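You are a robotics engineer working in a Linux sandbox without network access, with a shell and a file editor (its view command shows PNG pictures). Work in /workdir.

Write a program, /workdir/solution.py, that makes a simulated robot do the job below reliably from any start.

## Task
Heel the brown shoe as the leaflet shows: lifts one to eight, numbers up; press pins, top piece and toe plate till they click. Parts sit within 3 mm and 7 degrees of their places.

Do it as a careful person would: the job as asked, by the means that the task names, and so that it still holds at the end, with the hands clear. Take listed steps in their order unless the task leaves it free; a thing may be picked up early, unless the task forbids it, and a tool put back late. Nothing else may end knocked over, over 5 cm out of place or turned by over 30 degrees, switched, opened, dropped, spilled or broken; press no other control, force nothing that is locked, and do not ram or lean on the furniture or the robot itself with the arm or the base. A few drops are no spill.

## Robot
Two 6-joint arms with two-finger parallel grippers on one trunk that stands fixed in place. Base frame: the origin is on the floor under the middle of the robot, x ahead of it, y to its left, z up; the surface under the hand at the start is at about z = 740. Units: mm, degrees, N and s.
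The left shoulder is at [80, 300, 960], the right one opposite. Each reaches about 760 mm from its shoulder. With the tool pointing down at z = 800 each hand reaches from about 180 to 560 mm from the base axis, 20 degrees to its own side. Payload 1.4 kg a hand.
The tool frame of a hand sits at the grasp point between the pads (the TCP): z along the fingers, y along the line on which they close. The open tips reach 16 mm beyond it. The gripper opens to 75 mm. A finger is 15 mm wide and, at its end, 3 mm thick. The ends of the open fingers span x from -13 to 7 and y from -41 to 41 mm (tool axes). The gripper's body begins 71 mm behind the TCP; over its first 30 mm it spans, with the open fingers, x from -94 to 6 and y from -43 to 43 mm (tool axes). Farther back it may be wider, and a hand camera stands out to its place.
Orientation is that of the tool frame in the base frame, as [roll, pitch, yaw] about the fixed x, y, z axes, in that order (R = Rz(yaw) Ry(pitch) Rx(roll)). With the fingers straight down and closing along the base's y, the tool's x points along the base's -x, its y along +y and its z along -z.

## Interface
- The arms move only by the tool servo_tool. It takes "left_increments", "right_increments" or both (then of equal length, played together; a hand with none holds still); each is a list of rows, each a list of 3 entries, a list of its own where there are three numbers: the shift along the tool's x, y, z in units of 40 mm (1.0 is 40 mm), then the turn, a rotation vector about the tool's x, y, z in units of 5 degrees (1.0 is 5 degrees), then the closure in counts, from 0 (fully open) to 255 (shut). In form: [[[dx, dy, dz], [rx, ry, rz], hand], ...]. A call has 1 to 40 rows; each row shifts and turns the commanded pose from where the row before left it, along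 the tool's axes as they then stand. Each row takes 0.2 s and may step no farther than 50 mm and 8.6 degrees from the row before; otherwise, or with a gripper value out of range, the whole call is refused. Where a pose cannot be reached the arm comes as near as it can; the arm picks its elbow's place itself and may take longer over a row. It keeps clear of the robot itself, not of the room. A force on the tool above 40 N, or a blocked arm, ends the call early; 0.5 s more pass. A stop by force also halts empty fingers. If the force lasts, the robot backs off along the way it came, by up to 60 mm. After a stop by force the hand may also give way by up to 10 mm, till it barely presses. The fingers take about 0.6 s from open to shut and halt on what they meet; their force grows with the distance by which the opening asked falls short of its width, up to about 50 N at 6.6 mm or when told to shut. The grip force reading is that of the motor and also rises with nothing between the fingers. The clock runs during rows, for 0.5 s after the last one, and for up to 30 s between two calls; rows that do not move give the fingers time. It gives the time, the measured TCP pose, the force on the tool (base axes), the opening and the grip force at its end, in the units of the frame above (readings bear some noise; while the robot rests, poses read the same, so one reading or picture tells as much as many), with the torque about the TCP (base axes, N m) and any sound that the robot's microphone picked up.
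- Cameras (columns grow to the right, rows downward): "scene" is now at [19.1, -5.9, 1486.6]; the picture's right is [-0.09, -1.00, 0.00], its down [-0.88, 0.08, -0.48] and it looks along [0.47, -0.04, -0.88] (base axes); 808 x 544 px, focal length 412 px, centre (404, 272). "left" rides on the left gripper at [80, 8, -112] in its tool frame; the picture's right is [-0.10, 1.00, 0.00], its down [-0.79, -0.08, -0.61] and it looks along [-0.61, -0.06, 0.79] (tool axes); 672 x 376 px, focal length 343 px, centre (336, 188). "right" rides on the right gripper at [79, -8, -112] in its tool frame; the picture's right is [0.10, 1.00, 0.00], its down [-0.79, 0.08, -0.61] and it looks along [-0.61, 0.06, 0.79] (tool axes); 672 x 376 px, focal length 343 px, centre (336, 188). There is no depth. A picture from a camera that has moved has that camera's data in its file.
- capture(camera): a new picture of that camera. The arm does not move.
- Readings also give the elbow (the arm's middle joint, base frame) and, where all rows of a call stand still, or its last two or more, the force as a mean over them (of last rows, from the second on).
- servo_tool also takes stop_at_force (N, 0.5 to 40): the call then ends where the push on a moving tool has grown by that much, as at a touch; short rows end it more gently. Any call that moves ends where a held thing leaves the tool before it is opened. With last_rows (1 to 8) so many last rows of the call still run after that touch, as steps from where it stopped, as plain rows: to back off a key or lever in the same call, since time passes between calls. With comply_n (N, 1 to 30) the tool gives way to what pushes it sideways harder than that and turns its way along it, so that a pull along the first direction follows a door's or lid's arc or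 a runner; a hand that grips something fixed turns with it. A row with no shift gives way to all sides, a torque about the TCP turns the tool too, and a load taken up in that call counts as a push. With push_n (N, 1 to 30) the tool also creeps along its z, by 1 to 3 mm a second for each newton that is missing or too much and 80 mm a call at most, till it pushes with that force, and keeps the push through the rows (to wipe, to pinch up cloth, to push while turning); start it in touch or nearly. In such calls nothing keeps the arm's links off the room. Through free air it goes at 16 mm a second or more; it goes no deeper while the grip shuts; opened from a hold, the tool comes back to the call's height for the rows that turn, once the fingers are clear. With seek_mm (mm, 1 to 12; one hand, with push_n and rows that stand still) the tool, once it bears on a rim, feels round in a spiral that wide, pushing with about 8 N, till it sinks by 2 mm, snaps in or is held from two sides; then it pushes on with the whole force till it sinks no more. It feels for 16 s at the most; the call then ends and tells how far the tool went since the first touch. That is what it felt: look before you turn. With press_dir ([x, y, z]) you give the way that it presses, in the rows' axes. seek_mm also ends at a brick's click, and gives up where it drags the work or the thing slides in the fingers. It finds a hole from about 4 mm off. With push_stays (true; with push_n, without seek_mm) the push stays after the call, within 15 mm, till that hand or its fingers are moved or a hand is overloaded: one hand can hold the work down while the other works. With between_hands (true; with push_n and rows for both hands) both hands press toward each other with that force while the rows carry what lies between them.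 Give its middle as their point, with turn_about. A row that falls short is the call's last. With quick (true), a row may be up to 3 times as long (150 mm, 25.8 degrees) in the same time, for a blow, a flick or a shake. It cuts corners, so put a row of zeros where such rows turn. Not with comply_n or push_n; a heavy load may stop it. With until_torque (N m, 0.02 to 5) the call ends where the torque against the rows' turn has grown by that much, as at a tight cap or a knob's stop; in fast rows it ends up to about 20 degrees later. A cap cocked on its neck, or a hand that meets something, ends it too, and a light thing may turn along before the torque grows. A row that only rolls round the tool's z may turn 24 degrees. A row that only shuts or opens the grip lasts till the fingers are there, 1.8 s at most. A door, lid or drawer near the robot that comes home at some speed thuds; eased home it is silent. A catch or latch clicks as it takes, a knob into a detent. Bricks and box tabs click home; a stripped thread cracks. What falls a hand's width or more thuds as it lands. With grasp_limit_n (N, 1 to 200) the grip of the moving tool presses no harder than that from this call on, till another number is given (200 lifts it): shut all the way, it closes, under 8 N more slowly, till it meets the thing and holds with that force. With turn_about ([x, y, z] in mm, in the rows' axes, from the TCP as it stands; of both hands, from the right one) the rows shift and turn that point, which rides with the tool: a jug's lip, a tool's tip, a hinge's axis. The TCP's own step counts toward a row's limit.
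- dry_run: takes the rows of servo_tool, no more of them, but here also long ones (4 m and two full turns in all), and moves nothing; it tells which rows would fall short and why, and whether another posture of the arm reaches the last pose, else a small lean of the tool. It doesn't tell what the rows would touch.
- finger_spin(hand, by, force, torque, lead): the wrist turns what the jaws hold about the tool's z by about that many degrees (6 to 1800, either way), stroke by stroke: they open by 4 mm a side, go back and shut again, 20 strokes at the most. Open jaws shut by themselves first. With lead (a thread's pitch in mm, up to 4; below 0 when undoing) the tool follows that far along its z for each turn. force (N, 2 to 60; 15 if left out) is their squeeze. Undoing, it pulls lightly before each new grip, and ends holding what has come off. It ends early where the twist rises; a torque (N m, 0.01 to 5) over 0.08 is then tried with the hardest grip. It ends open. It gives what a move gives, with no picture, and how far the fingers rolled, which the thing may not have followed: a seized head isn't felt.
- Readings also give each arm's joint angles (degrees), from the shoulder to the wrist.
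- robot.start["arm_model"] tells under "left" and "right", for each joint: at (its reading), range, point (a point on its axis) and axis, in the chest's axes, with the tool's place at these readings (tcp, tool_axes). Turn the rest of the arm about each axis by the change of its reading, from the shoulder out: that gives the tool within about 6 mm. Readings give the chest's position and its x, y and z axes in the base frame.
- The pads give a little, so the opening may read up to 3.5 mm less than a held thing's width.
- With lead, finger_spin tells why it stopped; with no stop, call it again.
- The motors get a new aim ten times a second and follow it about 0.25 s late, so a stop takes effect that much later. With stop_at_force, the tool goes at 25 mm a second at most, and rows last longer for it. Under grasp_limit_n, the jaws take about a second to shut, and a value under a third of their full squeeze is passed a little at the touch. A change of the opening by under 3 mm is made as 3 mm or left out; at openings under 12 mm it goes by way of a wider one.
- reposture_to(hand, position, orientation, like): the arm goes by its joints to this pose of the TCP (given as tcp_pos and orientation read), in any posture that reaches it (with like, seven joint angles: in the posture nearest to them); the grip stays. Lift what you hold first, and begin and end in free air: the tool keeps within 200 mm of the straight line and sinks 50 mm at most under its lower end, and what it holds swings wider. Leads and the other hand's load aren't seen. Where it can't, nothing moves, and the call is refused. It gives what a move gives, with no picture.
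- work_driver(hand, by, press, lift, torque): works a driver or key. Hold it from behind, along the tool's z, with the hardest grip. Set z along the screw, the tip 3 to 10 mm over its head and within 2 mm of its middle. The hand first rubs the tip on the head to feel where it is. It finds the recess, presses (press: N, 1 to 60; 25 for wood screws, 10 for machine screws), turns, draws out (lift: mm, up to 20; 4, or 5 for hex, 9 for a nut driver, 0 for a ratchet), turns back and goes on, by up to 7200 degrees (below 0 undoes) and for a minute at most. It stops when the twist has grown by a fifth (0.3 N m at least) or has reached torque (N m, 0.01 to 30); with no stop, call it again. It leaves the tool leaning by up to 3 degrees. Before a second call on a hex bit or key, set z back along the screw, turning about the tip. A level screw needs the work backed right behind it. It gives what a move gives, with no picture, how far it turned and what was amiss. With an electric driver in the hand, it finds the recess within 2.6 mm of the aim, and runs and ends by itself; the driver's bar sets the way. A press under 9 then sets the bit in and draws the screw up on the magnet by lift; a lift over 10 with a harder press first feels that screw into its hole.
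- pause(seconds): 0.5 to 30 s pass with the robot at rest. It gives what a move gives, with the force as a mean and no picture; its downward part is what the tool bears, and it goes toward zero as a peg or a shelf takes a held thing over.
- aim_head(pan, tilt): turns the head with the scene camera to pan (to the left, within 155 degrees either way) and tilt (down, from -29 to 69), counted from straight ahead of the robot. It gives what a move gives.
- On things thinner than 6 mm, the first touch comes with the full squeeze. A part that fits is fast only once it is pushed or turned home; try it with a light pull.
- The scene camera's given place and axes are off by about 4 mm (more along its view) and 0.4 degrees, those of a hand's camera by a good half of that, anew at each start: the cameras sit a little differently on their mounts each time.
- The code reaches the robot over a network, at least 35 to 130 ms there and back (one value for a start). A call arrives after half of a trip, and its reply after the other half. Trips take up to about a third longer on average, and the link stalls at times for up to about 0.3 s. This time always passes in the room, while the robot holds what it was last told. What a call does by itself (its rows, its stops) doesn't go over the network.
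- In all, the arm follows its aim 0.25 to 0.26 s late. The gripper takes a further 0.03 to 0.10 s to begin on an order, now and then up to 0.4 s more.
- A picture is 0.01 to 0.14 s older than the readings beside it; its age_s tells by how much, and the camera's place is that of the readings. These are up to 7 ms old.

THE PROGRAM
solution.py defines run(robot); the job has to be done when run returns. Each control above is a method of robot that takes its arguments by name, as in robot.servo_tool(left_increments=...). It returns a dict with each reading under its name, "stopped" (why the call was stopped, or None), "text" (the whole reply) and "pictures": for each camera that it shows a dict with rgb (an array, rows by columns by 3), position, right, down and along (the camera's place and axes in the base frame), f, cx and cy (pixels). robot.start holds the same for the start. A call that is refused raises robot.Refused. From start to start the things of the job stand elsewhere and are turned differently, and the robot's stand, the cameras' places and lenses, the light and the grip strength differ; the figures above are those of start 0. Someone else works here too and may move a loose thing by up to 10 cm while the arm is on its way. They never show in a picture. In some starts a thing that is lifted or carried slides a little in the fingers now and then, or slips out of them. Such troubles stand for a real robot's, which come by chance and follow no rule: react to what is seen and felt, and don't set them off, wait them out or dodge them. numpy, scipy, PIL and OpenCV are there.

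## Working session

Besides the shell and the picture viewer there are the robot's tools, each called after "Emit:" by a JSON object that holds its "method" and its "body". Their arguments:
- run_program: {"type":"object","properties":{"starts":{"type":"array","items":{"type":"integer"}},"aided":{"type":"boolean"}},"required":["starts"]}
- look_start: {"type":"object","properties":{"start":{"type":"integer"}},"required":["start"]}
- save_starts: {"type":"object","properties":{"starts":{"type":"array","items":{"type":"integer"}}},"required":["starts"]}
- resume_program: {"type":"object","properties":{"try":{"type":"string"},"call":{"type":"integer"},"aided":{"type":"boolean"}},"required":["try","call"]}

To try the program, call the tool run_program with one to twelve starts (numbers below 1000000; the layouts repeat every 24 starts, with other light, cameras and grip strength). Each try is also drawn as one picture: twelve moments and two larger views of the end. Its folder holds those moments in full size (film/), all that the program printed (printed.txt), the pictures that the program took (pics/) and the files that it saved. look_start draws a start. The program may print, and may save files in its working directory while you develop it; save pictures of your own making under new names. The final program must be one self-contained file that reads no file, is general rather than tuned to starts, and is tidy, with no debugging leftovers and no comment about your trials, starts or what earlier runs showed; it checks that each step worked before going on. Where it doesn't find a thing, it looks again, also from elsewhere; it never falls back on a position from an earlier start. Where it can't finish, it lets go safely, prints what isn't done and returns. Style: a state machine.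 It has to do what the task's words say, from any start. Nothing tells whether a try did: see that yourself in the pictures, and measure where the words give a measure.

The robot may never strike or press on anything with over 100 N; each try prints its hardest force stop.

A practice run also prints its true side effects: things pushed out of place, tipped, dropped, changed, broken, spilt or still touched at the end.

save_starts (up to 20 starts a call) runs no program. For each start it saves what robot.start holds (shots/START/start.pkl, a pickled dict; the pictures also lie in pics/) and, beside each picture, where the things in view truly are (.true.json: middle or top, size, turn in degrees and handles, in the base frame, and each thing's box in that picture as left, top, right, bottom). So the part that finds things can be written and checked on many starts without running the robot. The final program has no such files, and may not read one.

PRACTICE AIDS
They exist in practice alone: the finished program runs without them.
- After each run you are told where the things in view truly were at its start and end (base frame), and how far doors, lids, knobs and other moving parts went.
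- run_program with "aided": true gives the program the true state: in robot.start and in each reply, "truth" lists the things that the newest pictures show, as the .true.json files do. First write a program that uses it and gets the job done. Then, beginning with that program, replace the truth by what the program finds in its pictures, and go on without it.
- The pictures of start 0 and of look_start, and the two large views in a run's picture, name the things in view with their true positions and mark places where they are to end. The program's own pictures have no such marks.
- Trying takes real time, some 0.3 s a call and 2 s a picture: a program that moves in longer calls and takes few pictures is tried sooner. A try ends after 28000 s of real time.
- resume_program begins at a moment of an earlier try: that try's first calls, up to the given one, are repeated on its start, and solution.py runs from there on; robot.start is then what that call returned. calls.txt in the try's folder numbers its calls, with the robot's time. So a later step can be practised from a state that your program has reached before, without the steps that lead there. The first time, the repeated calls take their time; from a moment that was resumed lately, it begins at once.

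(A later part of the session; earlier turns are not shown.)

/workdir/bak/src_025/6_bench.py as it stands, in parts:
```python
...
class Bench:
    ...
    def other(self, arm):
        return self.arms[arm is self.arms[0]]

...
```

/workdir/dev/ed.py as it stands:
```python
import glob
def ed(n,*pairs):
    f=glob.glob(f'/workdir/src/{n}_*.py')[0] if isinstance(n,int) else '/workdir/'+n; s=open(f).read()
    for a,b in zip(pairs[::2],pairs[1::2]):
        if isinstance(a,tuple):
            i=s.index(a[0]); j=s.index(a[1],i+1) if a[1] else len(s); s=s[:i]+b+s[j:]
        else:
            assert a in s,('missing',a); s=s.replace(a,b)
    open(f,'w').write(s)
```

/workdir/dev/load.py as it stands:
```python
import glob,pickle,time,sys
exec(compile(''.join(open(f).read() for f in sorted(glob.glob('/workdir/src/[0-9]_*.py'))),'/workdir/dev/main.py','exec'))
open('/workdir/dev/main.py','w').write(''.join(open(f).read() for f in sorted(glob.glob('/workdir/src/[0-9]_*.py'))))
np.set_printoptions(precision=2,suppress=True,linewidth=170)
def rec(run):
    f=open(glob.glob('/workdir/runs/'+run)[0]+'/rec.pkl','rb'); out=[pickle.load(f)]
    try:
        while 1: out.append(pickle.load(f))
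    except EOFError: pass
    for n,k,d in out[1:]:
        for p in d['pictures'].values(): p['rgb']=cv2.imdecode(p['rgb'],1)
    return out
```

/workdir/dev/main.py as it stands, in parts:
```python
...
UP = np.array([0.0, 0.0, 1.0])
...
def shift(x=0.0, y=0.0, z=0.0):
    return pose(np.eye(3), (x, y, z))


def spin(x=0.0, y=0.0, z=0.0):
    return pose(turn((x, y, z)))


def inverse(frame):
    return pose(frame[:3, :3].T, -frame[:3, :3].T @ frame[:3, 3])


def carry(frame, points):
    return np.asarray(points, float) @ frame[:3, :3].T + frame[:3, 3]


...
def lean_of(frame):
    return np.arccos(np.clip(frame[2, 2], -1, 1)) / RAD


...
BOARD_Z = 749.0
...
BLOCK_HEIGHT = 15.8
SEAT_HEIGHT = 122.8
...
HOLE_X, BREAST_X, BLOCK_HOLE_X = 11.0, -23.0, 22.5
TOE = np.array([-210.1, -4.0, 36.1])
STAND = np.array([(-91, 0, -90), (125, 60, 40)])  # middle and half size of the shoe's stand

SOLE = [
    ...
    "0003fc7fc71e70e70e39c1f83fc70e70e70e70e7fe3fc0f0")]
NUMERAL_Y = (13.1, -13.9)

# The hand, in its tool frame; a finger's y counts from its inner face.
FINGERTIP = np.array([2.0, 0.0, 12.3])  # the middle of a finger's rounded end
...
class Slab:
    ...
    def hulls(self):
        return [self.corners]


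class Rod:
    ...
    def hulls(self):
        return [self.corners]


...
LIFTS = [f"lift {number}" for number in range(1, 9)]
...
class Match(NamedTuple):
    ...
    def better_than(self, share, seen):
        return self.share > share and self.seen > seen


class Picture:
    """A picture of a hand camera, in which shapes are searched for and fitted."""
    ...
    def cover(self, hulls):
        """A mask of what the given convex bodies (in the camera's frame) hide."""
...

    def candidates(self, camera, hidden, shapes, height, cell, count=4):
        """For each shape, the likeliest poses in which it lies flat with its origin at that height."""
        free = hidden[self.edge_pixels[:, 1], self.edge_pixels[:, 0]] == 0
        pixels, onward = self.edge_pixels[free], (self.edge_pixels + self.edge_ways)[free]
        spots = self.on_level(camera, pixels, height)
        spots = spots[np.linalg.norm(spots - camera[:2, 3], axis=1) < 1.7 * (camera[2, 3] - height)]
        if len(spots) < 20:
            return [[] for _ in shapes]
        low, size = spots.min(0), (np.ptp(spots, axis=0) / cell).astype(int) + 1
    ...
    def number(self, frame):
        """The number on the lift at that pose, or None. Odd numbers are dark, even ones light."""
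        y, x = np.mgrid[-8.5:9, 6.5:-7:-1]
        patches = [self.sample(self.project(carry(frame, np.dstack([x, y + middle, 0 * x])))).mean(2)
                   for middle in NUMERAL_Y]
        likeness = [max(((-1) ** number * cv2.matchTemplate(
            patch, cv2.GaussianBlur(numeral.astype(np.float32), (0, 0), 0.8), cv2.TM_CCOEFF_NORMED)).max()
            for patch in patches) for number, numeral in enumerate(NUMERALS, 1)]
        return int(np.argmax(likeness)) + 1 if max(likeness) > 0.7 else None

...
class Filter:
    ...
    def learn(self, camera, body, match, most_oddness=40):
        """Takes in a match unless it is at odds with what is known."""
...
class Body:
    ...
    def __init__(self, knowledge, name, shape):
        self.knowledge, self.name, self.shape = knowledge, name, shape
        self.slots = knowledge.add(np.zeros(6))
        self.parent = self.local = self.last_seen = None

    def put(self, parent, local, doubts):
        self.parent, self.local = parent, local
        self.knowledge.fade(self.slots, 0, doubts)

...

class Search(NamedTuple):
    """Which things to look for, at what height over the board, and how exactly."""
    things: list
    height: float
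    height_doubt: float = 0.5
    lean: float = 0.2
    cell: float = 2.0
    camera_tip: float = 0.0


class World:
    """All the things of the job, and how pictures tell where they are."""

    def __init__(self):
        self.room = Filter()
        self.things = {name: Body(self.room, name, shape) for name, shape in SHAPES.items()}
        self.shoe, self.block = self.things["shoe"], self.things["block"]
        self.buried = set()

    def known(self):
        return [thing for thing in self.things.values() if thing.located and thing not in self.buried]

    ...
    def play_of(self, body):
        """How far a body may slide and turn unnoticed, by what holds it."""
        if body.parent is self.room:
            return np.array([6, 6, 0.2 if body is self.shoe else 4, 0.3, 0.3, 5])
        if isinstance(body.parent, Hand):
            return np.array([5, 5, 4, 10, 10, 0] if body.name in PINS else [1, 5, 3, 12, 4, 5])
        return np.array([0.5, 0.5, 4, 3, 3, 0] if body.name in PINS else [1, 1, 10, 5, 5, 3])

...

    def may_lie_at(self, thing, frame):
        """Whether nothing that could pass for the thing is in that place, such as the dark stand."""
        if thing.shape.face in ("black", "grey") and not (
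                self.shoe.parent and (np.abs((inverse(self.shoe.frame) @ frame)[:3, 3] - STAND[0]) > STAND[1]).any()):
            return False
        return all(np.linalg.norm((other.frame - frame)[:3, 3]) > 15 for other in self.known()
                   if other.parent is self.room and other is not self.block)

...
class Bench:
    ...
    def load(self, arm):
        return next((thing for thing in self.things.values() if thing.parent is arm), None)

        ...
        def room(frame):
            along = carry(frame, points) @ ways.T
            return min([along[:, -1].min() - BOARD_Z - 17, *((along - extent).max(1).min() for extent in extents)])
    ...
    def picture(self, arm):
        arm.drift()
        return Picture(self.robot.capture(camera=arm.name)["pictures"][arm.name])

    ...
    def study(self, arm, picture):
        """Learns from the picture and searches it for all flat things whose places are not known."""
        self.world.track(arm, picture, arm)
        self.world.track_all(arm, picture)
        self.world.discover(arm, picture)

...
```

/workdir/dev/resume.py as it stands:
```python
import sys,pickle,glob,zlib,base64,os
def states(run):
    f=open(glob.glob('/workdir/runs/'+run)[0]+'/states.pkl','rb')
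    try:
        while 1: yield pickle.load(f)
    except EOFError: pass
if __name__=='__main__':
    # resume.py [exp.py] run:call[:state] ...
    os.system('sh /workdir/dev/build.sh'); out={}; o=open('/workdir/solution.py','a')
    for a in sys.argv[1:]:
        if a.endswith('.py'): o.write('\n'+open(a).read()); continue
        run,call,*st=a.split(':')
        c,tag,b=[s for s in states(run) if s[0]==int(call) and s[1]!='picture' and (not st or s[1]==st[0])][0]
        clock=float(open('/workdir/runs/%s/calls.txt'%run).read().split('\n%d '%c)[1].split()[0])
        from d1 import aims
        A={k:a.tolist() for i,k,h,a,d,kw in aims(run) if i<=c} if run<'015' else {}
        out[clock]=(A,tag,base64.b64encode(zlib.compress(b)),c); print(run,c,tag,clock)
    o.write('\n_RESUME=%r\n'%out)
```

View /workdir/v/s.png

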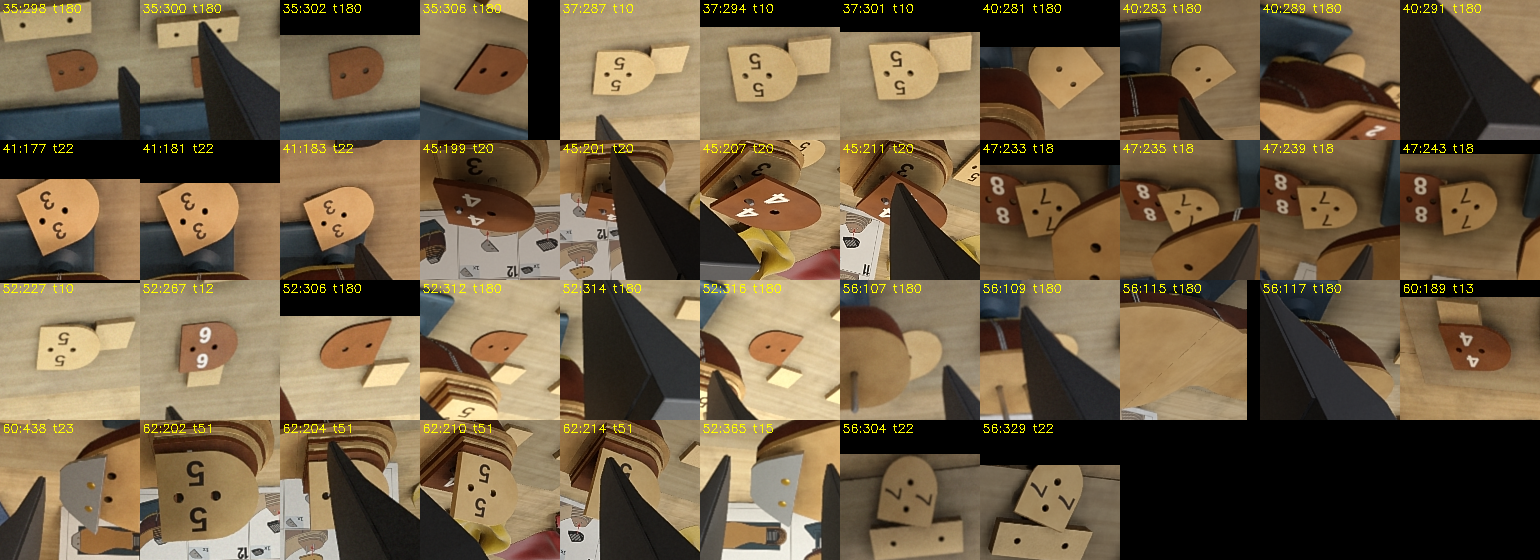

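```bash
cd /workdir; python - <<'E'
import sys; sys.path.insert(0,'dev')
from ed import ed
ed(2,'''TOE = np.array([-210.1, -4.0, 36.1])
''','''TOE = np.array([-210.1, -4.0, 36.1])
BALL = np.array([-168.0, 0.0, 36.1])  # the middle of the sole's flat part
''')
ed(3,'''        """The number on the lift at that pose, or None. Odd numbers are dark, even ones light."""''',
'''        """The number on the lift at that pose, BLANK, or None. Odd numbers are dark, even ones light."""''',
'''        likeness = [max(''','''        if max(patch.std() / patch.mean() for patch in patches) < 0.08:
            return BLANK
        likeness = [max(''')
ed(2,'''NUMERAL_Y = (13.1, -13.9)
''','''NUMERAL_Y = (13.1, -13.9)
BLANK = "blank"  # the underside of a lift
''')
ed(4,'''        self.parent = self.local = self.last_seen = None
''','''        self.parent = self.local = self.last_seen = None
        self.face_down = False
''',
('class Search(NamedTuple)','class World'),'',
'''    """All the things of the job, and how pictures tell where they are."""
''','''    """All the things of the job, and how pictures tell where they are."""
    TIPS = [(0, 0), (15, 0), (-15, 0), (0, 15), (0, -15), (40, 0), (-40, 0)]  # how a lost part may lean
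''',
'''        if body.parent is self.room:
            return np.array([6, 6, 0.2 if body is self.shoe else 4, 0.3, 0.3, 5])
''','''        if body in (self.shoe, self.block):
            return np.array([6, 6, 0.2 if body is self.shoe else 4, 0.3, 0.3, 5])
        if body.parent is self.room:
            lean = 0.3 if body.last_seen is None else 10
            return np.array([6, 6, 4, lean, lean, 5])
''',
('    def may_lie_at',None),'''    def passes_for(self, thing, match, face, frame):
        """Whether what shows that outline and face in that place is the thing itself."""
        if thing.name in LIFTS and face == thing.shape.face:
            return True
        if face == BLANK:
            return thing.last_seen is not None and match.better_than(0.87, 0.85)
        if face != thing.shape.face or match.share < (0.87 if thing is self.shoe else 0.8):
            return False
        if face in ("black", "grey") and not (  # the stand has these colours too
                self.shoe.parent and (np.abs((inverse(self.shoe.frame) @ frame)[:3, 3] - STAND[0]) > STAND[1]).any()):
            return False
        return all(np.linalg.norm((other.frame - frame)[:3, 3]) > 15 for other in self.known()
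                   if other.parent is self.room and other is not self.block)

    def verify(self, hand, picture, thing, guesses, doubts):
        """Takes the best of the guessed places of a flat thing, if it is seen in any."""
        sightings = []
        for guess in guesses:
            thing.put(self.room, guess, doubts)
            match, hidden = self.match(hand, picture, thing), self.hidden(hand, picture, thing)
            thing.parent = None
            face = match and match.better_than(0.72, 0.65) and picture.face(thing.shape, match.frame, hidden)
            if face and self.passes_for(thing, match, face, guess):
                sightings.append((match, face, guess))
                if match.share > 0.93:
                    break
        for match, face, guess in sorted(sightings, key=lambda sighting: -sighting[0].share):
            thing.put(self.room, guess, [40, 40, *doubts[2:5], 15])
            thing.face_down = face == BLANK
            if self.room.learn(hand.camera, thing, match, 20):
                return
            thing.parent = None

    def discover(self, hand, picture):
        """Searches the whole picture for the flat things whose places are not known.
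        A part that has been lost may also lie askew, or up on the shoe."""
        hidden = picture.cover([carry(inverse(hand.camera.frame) @ hand.frame, hull) for hull in hand.shape.hulls()])

        def places(things, height, cell=2, camera_tip=0, count=4):
            return picture.candidates(hand.camera.frame @ spin(x=camera_tip), hidden,
                                      [thing.shape for thing in things], BOARD_Z + height, cell, count)

        for camera_tip in (0, 2, -2, 4, -4):
            if not self.shoe.parent:
                self.verify(hand, picture, self.shoe, *places([self.shoe], SEAT_HEIGHT, 5, camera_tip),
                            [5, 5, 0.5, 0.2, 0.2, 5])
        parts = [self.things[name] for name in (*LIFTS, "top piece", "toe plate") if not self.things[name].parent]
        new = [part for part in parts if part.last_seen is None]
        for part, guesses in zip(new, new and places(new, 11)):
            self.verify(hand, picture, part, guesses, [2, 2, 6, 0.2, 0.2, 5])
        if not self.block.parent:
            self.verify(hand, picture, self.block, *places([self.block], BLOCK_HEIGHT), [2, 2, 0.5, 0.2, 0.2, 5])
        for part in parts:
            if part not in new:
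                middle = shift(*part.shape.middle)
                frames = [frame for height in (8, 20, *SEAT_HEIGHT + np.array([10, 26, 42]))
                          for frame in places([part], height, count=2)[0]]
                guesses = [frame @ middle @ spin(*tip) @ inverse(middle) for tip in self.TIPS for frame in frames]
                self.verify(hand, picture, part, guesses, [2, 2, 7, 8, 8, 5])
''')
ed(3,'cell, count=4):','cell, count):')
E
cd dev; cat > j3.py <<'E'
from off import *
cases=pickle.load(open('/tmp/lost.pkl','rb'))
n={};out={}
for run,c,_,side,name,shot,w,b in cases:
    if sys.argv[1].isdigit() and len(sys.argv[1])==1:
        if int(run[-2:])%2!=int(sys.argv[1]): continue
    elif run[-2:] not in sys.argv[1:]: continue
    b,=pickle.loads(b); arm=b.arms[side=='right']
    for t in b.things.values(): t.face_down=False
    p=carry(inverse(arm.camera.frame),w['centre']); x,y=(p[:2]/p[2]*shot['f']+(shot['cx'],shot['cy'])).astype(int)
    vis=p[2]>0 and 20<x<650 and 15<y<260
    k=(run[1:3]+':'+run[-2:],name,w['tilt'],w['centre'][2]); n[k,vis]=n.get((k,vis),0)+1
    if n[k,vis]>(3 if vis else 1): continue
    t0=time.time(); pic=Picture(shot); b.study(arm,pic); p=b.things[name]
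    s='%s-%.0fs'%(c if vis else 'nv',time.time()-t0)
    if p.parent:
        m=b.world.match(arm,pic,p); e=carry(p.frame,p.shape.middle-UP*p.shape.thickness/2)-w['centre']
        s='%d:%s l%.0f s%.2f%s'%(c,e.round().astype(int),lean_of(p.frame),m.share if m else 0,' DOWN'*p.face_down)
    out.setdefault(k,[]).append(s)
for k,v in out.items(): print(*k,'|',' ; '.join(v))
E
export OMP_NUM_THREADS=1; (timeout 560 python j3.py 0 > /tmp/a0 2>&1 &  timeout 560 python j3.py 1 > /tmp/a1 2>&1; wait); cat /tmp/a0 /tmp/a1
```

```text
27:40 lift 1 0 874.0 | 104:[-5  4  1] l1 s0.91 ; 106-4s ; 108:[ 46 -46   6] l41 s0.85 DOWN ; 116-3s
27:40 lift 3 180 751.0 | 281-3s ; 283:[ 38 122  15] l42 s1.00 DOWN ; 285:[  47 -107  106] l48 s0.95 DOWN ; 289-3s
27:52 lift 4 0 751.0 | nv-4s ; 170:[-5  0  0] l1 s0.99
27:52 lift 5 10 756.0 | 225:[146 -75 -11] l44 s1.00 DOWN ; 227:[-5 -2  1] l9 s0.92
27:52 lift 6 12 756.0 | nv-3s ; 267:[-9 -4  6] l8 s0.95
27:52 lift 6 180 751.0 | nv-2s ; 306:[-5 -1 -1] l1 s0.94 DOWN ; 312-2s ; 314-2s
27:56 lift 1 180 751.0 | 107-4s ; 109-4s ; nv-3s ; 115:[  72 -399  156] l42 s0.69 DOWN
27:60 lift 4 13 757.0 | 189:[ 0  8 -3] l14 s1.00
27:60 lift 7 0 760.0 | 272:[-1  8 -1] l3 s0.99
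27:60 lift 8 0 760.0 | 328:[-2  8  0] l2 s0.97
27:60 top piece 0 914.0 | 384:[-4  7 -1] l1 s0.89
27:60 toe plate 23 910.0 | 438:[-1  7  1] l23 s0.92
27:62 lift 5 51 911.0 | 202-3s ; 204-3s ; 206:[ 282   29 -122] l27 s1.00 DOWN ; 210:[ 6 -2  0] l49 s0.96
27:66 lift 5 0 760.0 | 214:[ 3 -1  1] l2 s1.00
27:66 lift 6 0 760.0 | 251:[ 5 -1  1] l2 s0.95
27:66 lift 7 0 767.0 | 290:[ 5 -1  0] l1 s1.00
27:66 lift 8 0 760.0 | 326:[ 4 -1  1] l2 s0.97
27:66 top piece 0 762.0 | 363:[ 3 -1  2] l0 s1.00
27:66 toe plate 0 909.0 | 416:[5 0 3] l2 s0.96
25:52 toe plate 15 911.0 | 365:[ 216  -18 -149] l32 s1.00
25:56 lift 7 22 756.0 | 304:[ 96 -19 154] l44 s0.89 DOWN ; 314:[116 -35 174] l39 s0.96 DOWN ; 329:[-1  1  2] l36 s0.79
25:60 lift 4 0 910.0 | 226-2s ; 228:[ -9 189 -26] l30 s0.98 DOWN ; 230:[-3  3 -2] l1 s0.96
27:35 lift 7 0 751.0 | 258:[0 4 0] l2 s0.98
27:35 lift 8 180 751.0 | 298:[-3  5  3] l2 s0.97 DOWN ; 300-2s ; 302:[-3  4  6] l5 s1.00 DOWN ; 310:[ 124 -167  163] l44 s0.90 DOWN
27:37 lift 2 0 760.0 | 112:[8 0 0] l2 s0.99
27:37 lift 3 0 760.0 | 173:[ 2 -6  2] l2 s0.99
27:37 lift 4 0 760.0 | 211:[ 4 -5  0] l2 s1.00
27:37 lift 5 10 756.0 | 285:[150 -37 -12] l45 s1.00 DOWN ; 287:[ 0 -6  3] l9 s0.95 ; 294:[ 1 -3  2] l8 s0.97 ; 301:[ 2 -3  2] l8 s1.00
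27:39 lift 5 0 751.0 | 235:[-2  7 -1] l2 s1.00 ; 239:[ 36 276  -1] l52 s1.00 DOWN ; 241:[-3  7  0] l2 s1.00 ; 249:[-4  7  1] l2 s1.00
27:41 lift 2 0 767.0 | 125:[ 1 -4  1] l3 s0.96
27:41 lift 3 22 761.0 | nv-3s ; 177:[125 184  -5] l38 s0.96 DOWN ; 181:[ 89 171 -10] l50 s0.93 DOWN ; 183:[102 164  16] l39 s1.00 DOWN
27:45 lift 3 0 760.0 | 156:[-2 -2  2] l2 s1.00
27:45 lift 4 20 911.0 | 199-3s ; 201:[  51  171 -149] l41 s1.00 DOWN ; 203:[ 324  109 -146] l31 s1.00 DOWN ; 207:[-10 -11   6] l20 s0.84
27:47 lift 2 2 914.0 | 114:[1 0 0] l3 s0.87
27:47 lift 7 18 759.0 | 233-2s ; 235-2s ; 237:[262  84   8] l42 s1.00 DOWN ; 239:[-4  2  3] l17 s0.94
```

```bash
cd /workdir; wc -l src/*; cat src/1_*.py src/2_*.py
```

```text
   91 src/1_geometry.py
  174 src/2_shapes.py
  226 src/3_vision.py
  367 src/4_world.py
  175 src/5_arm.py
  177 src/6_bench.py
  412 src/7_job.py
 1622 total
"""Heels the brown shoe: two pins, lifts one to eight, the top piece and the toe plate.

The hand cameras find each thing by its outline. One Kalman filter holds the places of the
things together with the errors of the arms, and every picture refines both. A state machine
(class Job) takes the parts in the leaflet's order and checks each step before the next.
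Units: mm, degrees, N. Poses are 4 x 4 matrices; a step is a small shift and turn (6 numbers).
"""
import contextlib
import enum
import functools
import itertools
from typing import NamedTuple

import cv2
import numpy as np

RAD = np.pi / 180
UP = np.array([0.0, 0.0, 1.0])


# ---------------------------------------------------------------- rigid motions

def unit(vectors):
    return vectors / (np.linalg.norm(vectors, axis=-1, keepdims=True) + 1e-12)


def turn(vector):
    return cv2.Rodrigues(np.asarray(vector, float) * RAD)[0]


def turn_of(rotation):
    return cv2.Rodrigues(np.ascontiguousarray(rotation))[0].ravel() / RAD


def squared_up(axes):
    """The rotation whose columns are nearest to the three given axes."""
    u, _, v = np.linalg.svd(np.array(axes, float).T)
    return u @ v


def pose(rotation, position=(0, 0, 0)):
    result = np.eye(4)
    result[:3, :3], result[:3, 3] = rotation, position
    return result


def shift(x=0.0, y=0.0, z=0.0):
    return pose(np.eye(3), (x, y, z))


def spin(x=0.0, y=0.0, z=0.0):
    return pose(turn((x, y, z)))


def inverse(frame):
    return pose(frame[:3, :3].T, -frame[:3, :3].T @ frame[:3, 3])


def carry(frame, points):
    return np.asarray(points, float) @ frame[:3, :3].T + frame[:3, 3]


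def step(values):
    return pose(turn(values[3:]), values[:3])


def step_between(first, second):
    change = inverse(first) @ second
    return np.r_[change[:3, 3], turn_of(change[:3, :3])]


def adjoint(frame):
    """Takes a step in the frame's own axes to the same motion about the outer origin."""
    result = np.zeros((6, 6))
    result[:3, :3] = result[3:, 3:] = frame[:3, :3]
    result[:3, 3:] = np.cross(frame[:3, 3], frame[:3, :3].T).T * RAD
    return result


def heading(vector):
    return np.arctan2(vector[1], vector[0]) / RAD


def lean_of(frame):
    return np.arccos(np.clip(frame[2, 2], -1, 1)) / RAD


def levelled(frame):
    return pose(turn(UP * heading(frame[:3, 0])), frame[:3, 3])


# ---------------------------------------------------------------- shapes of the things
# Flat things and the shoe: origin on the top face between the two holes, x toward the back of
# the heel. Pins: origin at the lower end, z along the pin.

BOARD_Z = 749.0
REST_HEIGHT = 9.0
BLOCK_HEIGHT = 15.8
SEAT_HEIGHT = 122.8
LIFT_THICKNESS, TOP_THICKNESS, PLATE_THICKNESS = 4.2, 7.5, 3.5
LIFT_PITCH, SOCKET_DEPTH, PEG_LENGTH = 4.5, 3.0, 5.5
PIN_LENGTH, PIN_RADIUS, PIN_DEPTH = 51.0, 2.5, 10.5
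HOLE_X, BREAST_X, BLOCK_HOLE_X = 11.0, -23.0, 22.5
TOE = np.array([-210.1, -4.0, 36.1])
BALL = np.array([-168.0, 0.0, 36.1])  # the middle of the sole's flat part
STAND = np.array([(-91, 0, -90), (125, 60, 40)])  # middle and half size of the shoe's stand

SOLE = [
    (-124.7, 46.4, 36.1), (-133.2, 47.5, 36.1), (-143.4, 48.0, 36.1), (-156.1, 47.1, 36.1),
    (-166.4, 45.5, 36.1), (-176.4, 43.3, 36.1), (-188.7, 38.8, 36.1), (-203.5, 32.1, 36.1),
    (-211.2, 27.9, 36.1), (-225.0, 19.3, 36.1), (-229.5, 15.4, 36.1), (-233.6, 9.7, 36.1),
    (-233.6, -15.7, 36.1), (-228.4, -23.4, 36.1), (-221.1, -28.5, 36.1), (-213.1, -33.1, 36.1),
    (-198.8, -39.8, 36.1), (-190.6, -42.6, 36.1), (-177.1, -46.2, 36.1), (-167.5, -46.8, 36.1),
    (-144.1, -46.3, 36.1), (-133.3, -44.1, 36.1), (-122.5, -39.2, 36.1), (-112.9, -34.8, 34.6),
    (-98.0, -29.2, 29.3), (-84.2, -24.8, 22.3), (-75.8, -24.0, 17.6), (-65.9, -24.4, 12.2),
    (-56.9, -25.2, 7.7), (-48.7, -26.1, 4.3), (-41.7, -26.9, 2.0), (-34.5, -28.0, 0.7),
    (-25.8, -29.8, 0), (-17.3, -31.5, 0), (-9.6, -32.7, 0), (23.2, -32.6, 0), (31.4, -30.3, 0),
    (39.6, -25.8, 0), (44.4, -21.6, 0), (48.3, -15.5, 0), (51.4, -5.9, 0), (51.5, 5.4, 0),
    (50.2, 10.5, 0), (47.4, 17.7, 0), (41.8, 24.7, 0), (32.2, 30.3, 0), (22.9, 32.9, 0),
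    (11.2, 34.0, 0), (2.8, 34.5, 0), (-12.9, 34.5, 0), (-29.2, 34.0, 0.1), (-37.4, 33.7, 1.0),
    (-45.7, 33.8, 3.4), (-54.1, 34.1, 6.5), (-62.4, 34.5, 10.2), (-70.5, 35.2, 14.6),
    (-78.3, 36.1, 19.1), (-85.6, 37.6, 23.1), (-101.3, 42.0, 30.7), (-109.2, 43.8, 33.4),
    (-117.8, 45.4, 35.6)]
PLATE_HALF = [(7.1, 32.7), (-8.0, 24.45), (-17.0, 18.1), (-21.25, 11.8)]

# The numerals 1 to 8 as 12 x 16 bitmaps of 1 mm dots; each lift bears its numeral twice.
NUMERALS = [np.unpackbits(np.frombuffer(bytes.fromhex(bits), np.uint8)).reshape(16, 12) for bits in (
    "0000701f03702700700700700700700700700703fe3fe000",
    "0001f83fc79e70e00e01e03c0780f01e03c07807fe7fe7fe",
    "0001f83fc71c70e00c01c0780f801c00e20e70e3fc3fc000",
    "00003c07c07c0fc0dc19c39c31c61cffffff01c01c01c000",
    "0003fc3fc3003003003783fc30e00e00600e70e3fc1f8000",
    "0001f83fc79c7007007f8ffc79c70e70e70e71e3fc3f80e0",
    "0007fe7fe00e00c01c0180380700700e00e00e00c00c0000",
    "0003fc7fc71e70e70e39c1f83fc70e70e70e70e7fe3fc0f0")]
NUMERAL_Y = (13.1, -13.9)
BLANK = "blank"  # the underside of a lift

# The hand, in its tool frame; a finger's y counts from its inner face.
FINGERTIP = np.array([2.0, 0.0, 12.3])  # the middle of a finger's rounded end
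FINGERTIP_RADIUS = 4.0
FINGER_LINES = [((6.15, 2.31, 15.14), (6.31, 7.22, -12.88), 12),
                ((6.31, 7.22, -12.88), (6.70, 20.09, -44.59), 16),
                ((-2.37, -0.04, 16.80), (-16.80, -0.09, 1.31), 10),
                ((-16.80, -0.09, 1.31), (-48.40, 1.85, -35.20), 12)]
FINGER_HULL = [(6, 0, 16), (6, 2.5, 15), (-2, 0, 16), (-17, 0, 1), (-78, 2, -70), (6.5, 7.2, -13),
               (7, 0, -70), (7, 20, -45), (7, 24, -56), (7, 24, -70)]


def both_fingers(points, opening):
    points = np.asarray(points, float) + (0, opening / 2, 0)
    return [points, points * (1, -1, 1)]


def along_line(start, end, count):
    start, end = np.array(start, float), np.array(end, float)
    shares = (np.arange(count)[:, None] + 0.5) / count
    return start + shares * (end - start), np.tile(unit(end - start), (count, 1))


def joined(pieces):
    return tuple(np.concatenate(column) for column in zip(*pieces))


class Slab:
    """A plate with a counterclockwise outline, round holes or rivets, and a colour or number."""
    size_doubt = 0.003

    def __init__(self, outline, thickness, marks, radius, face, spacing=2.5, depth=None, plain=False):
        self.outline = np.array([(*corner, 0)[:3] for corner in outline], float)
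        self.thickness, self.face = thickness, face
        self.rim, self.rim_way = joined(
            along_line(a, b, max(1, round(np.linalg.norm(b - a) / spacing)))
            for a, b in zip(self.outline, np.roll(self.outline, -1, 0)))
        ring = np.array([turn(UP * angle)[:, 0] for angle in range(0, 360, 30)])
        self.marks = [(mark + radius * ring, np.cross(UP, ring)) for mark in np.array(marks, float)]
        self.corners = np.vstack([self.outline, self.outline - UP * (depth or thickness)])
        self.middle = (self.outline.min(0) + self.outline.max(0)) / 2
        self.size = np.ptp(self.outline, axis=0)
        self.plain = ((self.rim - self.middle) * (0.75, 0.35, 1) + self.middle)[:None if plain else 0:7]
        self.doubt = np.r_[0.1, 0.1, 0.1, 25 / self.size[1], 25 / self.size[0], 8 / self.size.max()]

    def edges(self, eye, focal):
        """Points and directions of the edges that stand apart when seen from the eye."""
        sight = eye - self.rim
        wall = unit(np.cross(sight, self.rim_way))[:, 2] * self.thickness
        wall *= focal / np.linalg.norm(sight, axis=1)
        lower = wall > 3.5
        upper = (lower | (wall < 0.6)) & (unit(sight)[:, 2] > 0.15)
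        if self.face == "black":  # only its silhouette shows
            lower, upper = wall > 0, wall <= 0
        return joined([(self.rim[upper], self.rim_way[upper]), *self.marks,
                       (self.rim[lower] - UP * self.thickness, self.rim_way[lower])])

    def hulls(self):
        return [self.corners]


class Rod:
    """A pin with chamfered ends, whose lower part may be sunk in a hole."""
    middle = UP * PIN_LENGTH / 2
    size = np.full(2, 2 * PIN_RADIUS)
    doubt = np.array([0.15, 0.15, 0.4, 0.5, 0.5, 1000])
    size_doubt = 0.05
    sunk = 0.0

    @property
    def corners(self):
        return np.array(list(itertools.product((-2, 2), (-2, 2), (self.sunk, PIN_LENGTH))), float)

    def edges(self, eye, focal):
        side = unit(np.cross(UP, eye))
        pieces = [along_line(way * PIN_RADIUS + (self.sunk + 2) * UP, way * PIN_RADIUS + (PIN_LENGTH - 2) * UP,
                             int(0.6 * (PIN_LENGTH - self.sunk))) for way in (side, -side)]
        for end, outward in ((PIN_LENGTH, UP), (0, -UP))[:1 if self.sunk else 2]:
            sight = unit(eye - end * UP)
            ahead = unit(outward - sight * (outward @ sight))
            ways = np.array([turn(sight * angle) @ ahead for angle in range(-45, 46, 15)])
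            radial = unit(ways * (1, 1, 0))
            face, shoulder = radial * (PIN_RADIUS - 1), radial * PIN_RADIUS - outward
            points = np.where(((face - shoulder) * ways).sum(1, keepdims=True) > 0, face, shoulder)
            pieces.append((points + end * UP, np.cross(sight, ways)))
        return joined(pieces)

    def hulls(self):
        return [self.corners]


class Fingers:
    """The two fingers of a hand at its present opening."""
    middle = np.zeros(3)
    doubt = np.array([0.2, 0.2, 0.2, 0.2, 0.2, 0.2])
    size_doubt = 0.002
    opening = 0.0

    def edges(self, eye, focal):
        return joined(along_line(*line, count) for *ends, count in FINGER_LINES
                      for line in both_fingers(ends, self.opening))

    def hulls(self):
        return both_fingers(FINGER_HULL, self.opening)


def heel_outline(layer, inset):
    radius, breast = 31.0 - layer - inset, BREAST_X + inset
    centre = 18.55 - 1.6 * layer
    back = [(centre + radius * np.cos(a), radius * np.sin(a)) for a in np.linspace(-90, 90, 25) * RAD]
    return [(breast, radius), (breast, -radius), *back]


HEEL_HOLES = [(-HOLE_X, 0, 0), (HOLE_X, 0, 0)]
RIVETS = [(0, -10, 0), (0, 10, 0)]
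PINS = ["pin 1", "pin 2"]
LIFTS = [f"lift {number}" for number in range(1, 9)]
SHAPES = {
    "shoe": Slab(SOLE, 4.5, [*HEEL_HOLES, *(TOE + RIVETS)], 2.9, "tan, drilled", spacing=3.5, depth=50, plain=True),
    "block": Slab([(42.5, 15), (-42.5, 15), (-42.5, -15), (42.5, -15)], BLOCK_HEIGHT,
                  [(-BLOCK_HOLE_X, 0, 0), (BLOCK_HOLE_X, 0, 0)], 3.2, "tan, drilled"),
    **{name: Slab(heel_outline(layer, 0.2), LIFT_THICKNESS, HEEL_HOLES, 2.95, layer)
       for layer, name in enumerate(LIFTS, 1)},
    "top piece": Slab(heel_outline(9, 0.4), TOP_THICKNESS, [], 0, "black"),
    "toe plate": Slab(PLATE_HALF + [(x, -y) for x, y in PLATE_HALF[::-1]], PLATE_THICKNESS, RIVETS, 2.7, "grey"),
    **{name: Rod() for name in PINS}}
```

```bash
cd /workdir; cat src/3_*.py
```

```text
# ---------------------------------------------------------------- pictures

class Match(NamedTuple):
    """A shape fitted to a picture: its pose in the camera's frame, and how sure that is."""
    frame: np.ndarray
    spread: np.ndarray
    pull: np.ndarray = np.zeros(6)  # how much farther the picture alone would take it
    share: float = 1.0  # of the edges in view, those that were found
    seen: float = 1.0  # of all edges, those in view

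    def better_than(self, share, seen):
        return self.share > share and self.seen > seen


class Picture:
    """A picture of a hand camera, in which shapes are searched for and fitted."""
    DIRECTIONS = 12
    FEWEST_POINTS = 16
    HAND_ROW = 0.77  # below this share of the rows a picture shows only the hand

    def __init__(self, shot):
        self.focal = shot["f"]
        self.centre = np.array([shot["cx"], shot["cy"]]) - 0.5
        colours = cv2.GaussianBlur(np.asarray(shot["rgb"], np.float32), (0, 0), 0.7)
        colours = colours[:int(len(colours) * self.HAND_ROW)]
        self.colours = colours * np.float32(150 / max(np.percentile(colours.mean(2), 75), 40))
        self.size = np.array(colours.shape[1::-1])
        slopes = np.stack([cv2.Sobel(self.colours, -1, *order) for order in ((1, 0), (0, 1))], -1)
        strongest = (slopes ** 2).sum(-1).argmax(-1)
        slopes = np.take_along_axis(slopes, strongest[..., None, None], 2)[:, :, 0]
        whole = slopes.astype(np.int16)
        rows, columns = np.nonzero(cv2.Canny(whole[..., 0].copy(), whole[..., 1].copy(), 24, 44, L2gradient=True))
        self.edge_pixels = np.c_[columns, rows]
        self.edge_ways = unit(slopes[rows, columns][:, ::-1] * (-1, 1))
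        self.edge_maps = self.direction_maps(self.edge_pixels, self.edge_ways, self.size, 2.0)

    def project(self, points):
        return points[..., :2] / np.maximum(points[..., 2:], 5) * self.focal + self.centre

    def on_level(self, camera, pixels, height):
        rays = np.c_[(pixels - self.centre) / self.focal, np.ones(len(pixels))] @ camera[:3, :3].T
        return camera[:2, 3] + rays[:, :2] * (height - camera[2, 3]) / np.minimum(rays[:, 2:], -0.05)

    def sample(self, pixels):
        pixels = pixels.astype(np.float32)
        return cv2.remap(self.colours, pixels[..., 0], pixels[..., 1], cv2.INTER_CUBIC,
                         borderMode=cv2.BORDER_REPLICATE)

    def cover(self, hulls):
        """A mask of what the given convex bodies (in the camera's frame) hide."""
        mask = np.zeros(self.size[::-1], np.uint8)
        for hull in hulls:
            hull = hull[hull[:, 2] > 15]
            if len(hull) > 2:
                cv2.fillConvexPoly(mask, cv2.convexHull(self.project(hull).round().astype(np.int32)), 1)
        return cv2.dilate(mask, np.ones((9, 9), np.uint8))

    def shows(self, points, hidden):
        pixels = self.project(points)
        inside = (points[:, 2] > 40) & (pixels > 4).all(1) & (pixels < self.size - 5).all(1)
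        columns, rows = np.clip(pixels, 0, self.size - 1).astype(int).T
        return inside & (hidden[rows, columns] == 0)

    def bins(self, ways):
        return np.round(heading(ways.T) / 180 * self.DIRECTIONS).astype(int) % self.DIRECTIONS

    def direction_maps(self, cells, ways, size, slack):
        """For each direction, a map of how near an edge of about that direction is."""
        inside = (cells >= 0).all(1) & (cells < size).all(1)
        maps = []
        for angle in np.arange(self.DIRECTIONS) * np.pi / self.DIRECTIONS:
            chosen = cells[inside & (np.abs(ways @ (np.cos(angle), np.sin(angle))) > 0.95)]
            free = np.ones(size[::-1], np.uint8)
            free[chosen[:, 1], chosen[:, 0]] = 0
            distance = np.minimum(cv2.distanceTransform(free, cv2.DIST_L2, 3), 5 * slack)
            maps.append(np.exp(-0.5 * (distance / slack) ** 2))
        return np.array(maps, np.float32)

    def outline(self, shape, frame, hidden):
        """Visible edge points: pixels, directions, pixel change per step, and the share in view."""
        points, ways = shape.edges(inverse(frame)[:3, 3], self.focal)
        shown = self.shows(carry(frame, points), hidden)
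        points, ways = points[shown], ways[shown]
        pixels = self.project(carry(frame, points))
        moves = [*np.eye(3), *(np.cross(axis, points) * RAD for axis in np.eye(3)), ways]
        change = np.stack([self.project(carry(frame, points + 0.01 * move)) - pixels for move in moves], -1)
        return pixels, unit(change[..., 6]), change[..., :6] * 100, shown.mean()

    def edge_offsets(self, pixels, ways, reach):
        """How far across each model edge the picture's edge lies, and whether there is one."""
        offsets = np.arange(-reach - 1, reach + 1.01, 0.5)
        across = pixels[:, None] + offsets[:, None] * (ways[:, None, ::-1] * (-1, 1))
        profile = sum(self.sample(across + along * ways[:, None]) for along in (-1, 0, 1)) / 3
        slope = np.linalg.norm(profile[:, 2:] - profile[:, :-2], axis=2) / np.sqrt(3)
        before, here, after, offsets = slope[:, :-2], slope[:, 1:-1], slope[:, 2:], offsets[2:-2]
        worth = np.minimum(here, 10) * np.exp(-0.5 * (offsets / (0.6 * reach)) ** 2)
        worth *= (here >= before) & (here > after) & (here > 2.5)
        best = np.arange(len(pixels)), worth.argmax(1)
        bend = np.minimum(before[best] - 2 * here[best] + after[best], -1e-6)
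        fine = np.clip(0.25 * (before[best] - after[best]) / bend, -0.25, 0.25)
        return offsets[best[1]] + fine, worth[best] > 0

    def best_shift(self, pixels, ways, spread):
        reach = int(min(3.5 * np.sqrt(spread.diagonal().max()) + 2, 45))
        maps = np.pad(self.edge_maps, ((0, 0), (reach, reach), (reach, reach)))
        span = 2 * reach + 1
        votes = sum(maps[way, row:row + span, column:column + span]
                    for (column, row), way in zip(pixels.round().astype(int), self.bins(ways)))
        shifts = np.mgrid[:span, :span][::-1].reshape(2, -1).T - reach
        oddness = (shifts @ np.linalg.inv(spread) * shifts).sum(1)
        return shifts[(votes.ravel() / len(pixels) - 0.01 * oddness).argmax()]

    def fit(self, shape, expected, spread, hidden):
        """Fits the shape near the expected pose, whose covariance is spread."""
        pixels, _, change, _ = self.outline(shape, expected, hidden)
        if len(pixels) < self.FEWEST_POINTS:
            return None
        common = change.mean(0)
        wander = common @ spread @ common.T + 0.1 * np.eye(2)
        gain = spread @ common.T @ np.linalg.inv(wander)
        root = np.linalg.cholesky(spread - gain @ common @ spread + 1e-6 * np.eye(6))
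        _, sizes, modes = np.linalg.svd(change.reshape(-1, 6) @ root / np.sqrt(len(pixels)), full_matrices=False)
        starts = itertools.product(*[(0, 1, -1, 2, -2)[:1 + 2 * int(size / 2.5)] for size in sizes[:2]])
        reaches = (7, 5, 4, 3, 2, 2) if sizes[0] > 4 else (5, 3, 2, 2) if sizes[0] > 1 else (3, 2, 2)
        best = None
        for start in sorted(starts, key=np.linalg.norm):
            moved = root @ (start @ modes[:2])
            pixels, ways, _, _ = self.outline(shape, expected @ step(moved), hidden)
            if len(pixels) >= self.FEWEST_POINTS:
                moved += gain @ self.best_shift(pixels, ways, wander)
                match = self.refine(shape, expected, spread, hidden, moved, reaches)
                if match and not (best and best.share >= match.share):
                    best = match
                if best and best.share > 0.93:
                    break
        return best

    def refine(self, shape, expected, spread, hidden, moved, reaches):
        stiffness = np.linalg.inv(spread + 1e-6 * np.eye(6))
        for reach in reaches:
            pixels, ways, change, seen = self.outline(shape, expected @ step(moved), hidden)
            if len(pixels) < self.FEWEST_POINTS:
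                return None
            misses, found = self.edge_offsets(pixels, ways, reach)
            slopes = np.einsum("ni,nij->nj", ways[:, ::-1] * (-1, 1), change)
            for scale in (reach / 2, reach / 4, reach / 5):
                weighted = slopes.T * found / (1 + (misses / scale) ** 2) / (reach / 4) ** 2
                better = np.linalg.solve(weighted @ slopes + stiffness, weighted @ misses - stiffness @ moved)
                moved, misses = moved + better, misses - slopes @ better
        frame = expected @ step(moved)
        noise = np.linalg.inv(weighted @ slopes + 1e-3 * np.eye(6))
        depth = np.r_[inverse(frame)[:3, 3] * shape.size_doubt, 0, 0, 0]
        return Match(frame, noise + np.diag(shape.doubt ** 2) + np.outer(depth, depth), noise @ weighted @ misses,
                     (found & (np.abs(misses) < 0.9)).mean(), seen)

    def candidates(self, camera, hidden, shapes, height, cell, count):
        """For each shape, the likeliest poses in which it lies flat with its origin at that height."""
        free = hidden[self.edge_pixels[:, 1], self.edge_pixels[:, 0]] == 0
        pixels, onward = self.edge_pixels[free], (self.edge_pixels + self.edge_ways)[free]
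        spots = self.on_level(camera, pixels, height)
        spots = spots[np.linalg.norm(spots - camera[:2, 3], axis=1) < 1.7 * (camera[2, 3] - height)]
        if len(spots) < 20:
            return [[] for _ in shapes]
        low, size = spots.min(0), (np.ptp(spots, axis=0) / cell).astype(int) + 1
        margin = int(max(np.linalg.norm(shape.size) for shape in shapes) / 2 / cell) + 2

        @functools.cache
        def maps_at(rise):
            spots = self.on_level(camera, pixels, height + rise)
            ways = unit(self.on_level(camera, onward, height + rise) - spots)
            maps = self.direction_maps(((spots - low) / cell).round().astype(int) + margin, ways, size + 2 * margin, 1)
            return [*(maps - 0.7 * maps.mean(0)), -maps.max(0)]

        def votes(shape, rotation):
            chosen = np.linspace(0, len(shape.rim) - 1, 44).astype(int)
            points = np.vstack([shape.rim[chosen], shape.plain])
            kinds = [*self.bins(shape.rim_way[chosen] @ rotation.T)] + [-1] * len(shape.plain)
            cells = ((points - shape.middle) @ rotation[:2].T / cell).round().astype(int) + margin
            return sum(maps_at(12 * round(z / 12))[kind][y:y + size[1], x:x + size[0]]
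                       for (x, y), kind, z in zip(cells, kinds, points[:, 2])) / len(chosen)

        turns = [turn(UP * angle) for angle in range(0, 360, 6)]
        results = []
        for shape in shapes:
            scores = np.array([votes(shape, rotation) for rotation in turns])
            best, found = scores.max(0), []
            while len(found) < count and best.max() > 0.15:
                y, x = np.unravel_index(best.argmax(), best.shape)
                middle = pose(turns[scores[:, y, x].argmax()], (*(low + np.array([x, y]) * cell), height))
                found.append(middle @ shift(*-shape.middle[:2]))
                cv2.circle(best, (int(x), int(y)), 6, 0, -1)
            results.append(found)
        return results

    def number(self, frame):
        """The number on the lift at that pose, BLANK, or None. Odd numbers are dark, even ones light."""
        y, x = np.mgrid[-8.5:9, 6.5:-7:-1]
        patches = [self.sample(self.project(carry(frame, np.dstack([x, y + middle, 0 * x])))).mean(2)
                   for middle in NUMERAL_Y]
        if max(patch.std() / patch.mean() for patch in patches) < 0.08:
            return BLANK
        likeness = [max(((-1) ** number * cv2.matchTemplate(
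            patch, cv2.GaussianBlur(numeral.astype(np.float32), (0, 0), 0.8), cv2.TM_CCOEFF_NORMED)).max()
            for patch in patches) for number, numeral in enumerate(NUMERALS, 1)]
        return int(np.argmax(likeness)) + 1 if max(likeness) > 0.7 else None

    def face(self, shape, frame, hidden):
        """What the top face of the shape shows: a lift's number, else its colour."""
        if isinstance(shape.face, int):
            return self.number(frame)
        points = carry(frame, np.vstack([shape.middle + share * (shape.rim - shape.middle) for share in (0.5, 0.8)]))
        points = points[self.shows(points, hidden)]
        if not len(points):
            return None
        red, green, blue = np.median(self.sample(self.project(points)[None])[0], axis=0)
        if blue > 1.45 * red + 5:
            return "blue"
        if blue > 0.8 * red - 3:
            return "black" if green < 70 else "grey"
        if green < 0.66 * red:
            return "red"
        holes = carry(frame, np.reshape([ring.mean(0) for ring, _ in shape.marks], (-1, 3)))
        holes = self.project(holes[self.shows(holes, hidden)])
        return "tan, drilled" if len(holes) > 1 and self.sample(holes[None])[..., 0].max() < 0.85 * red else "tan"
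```

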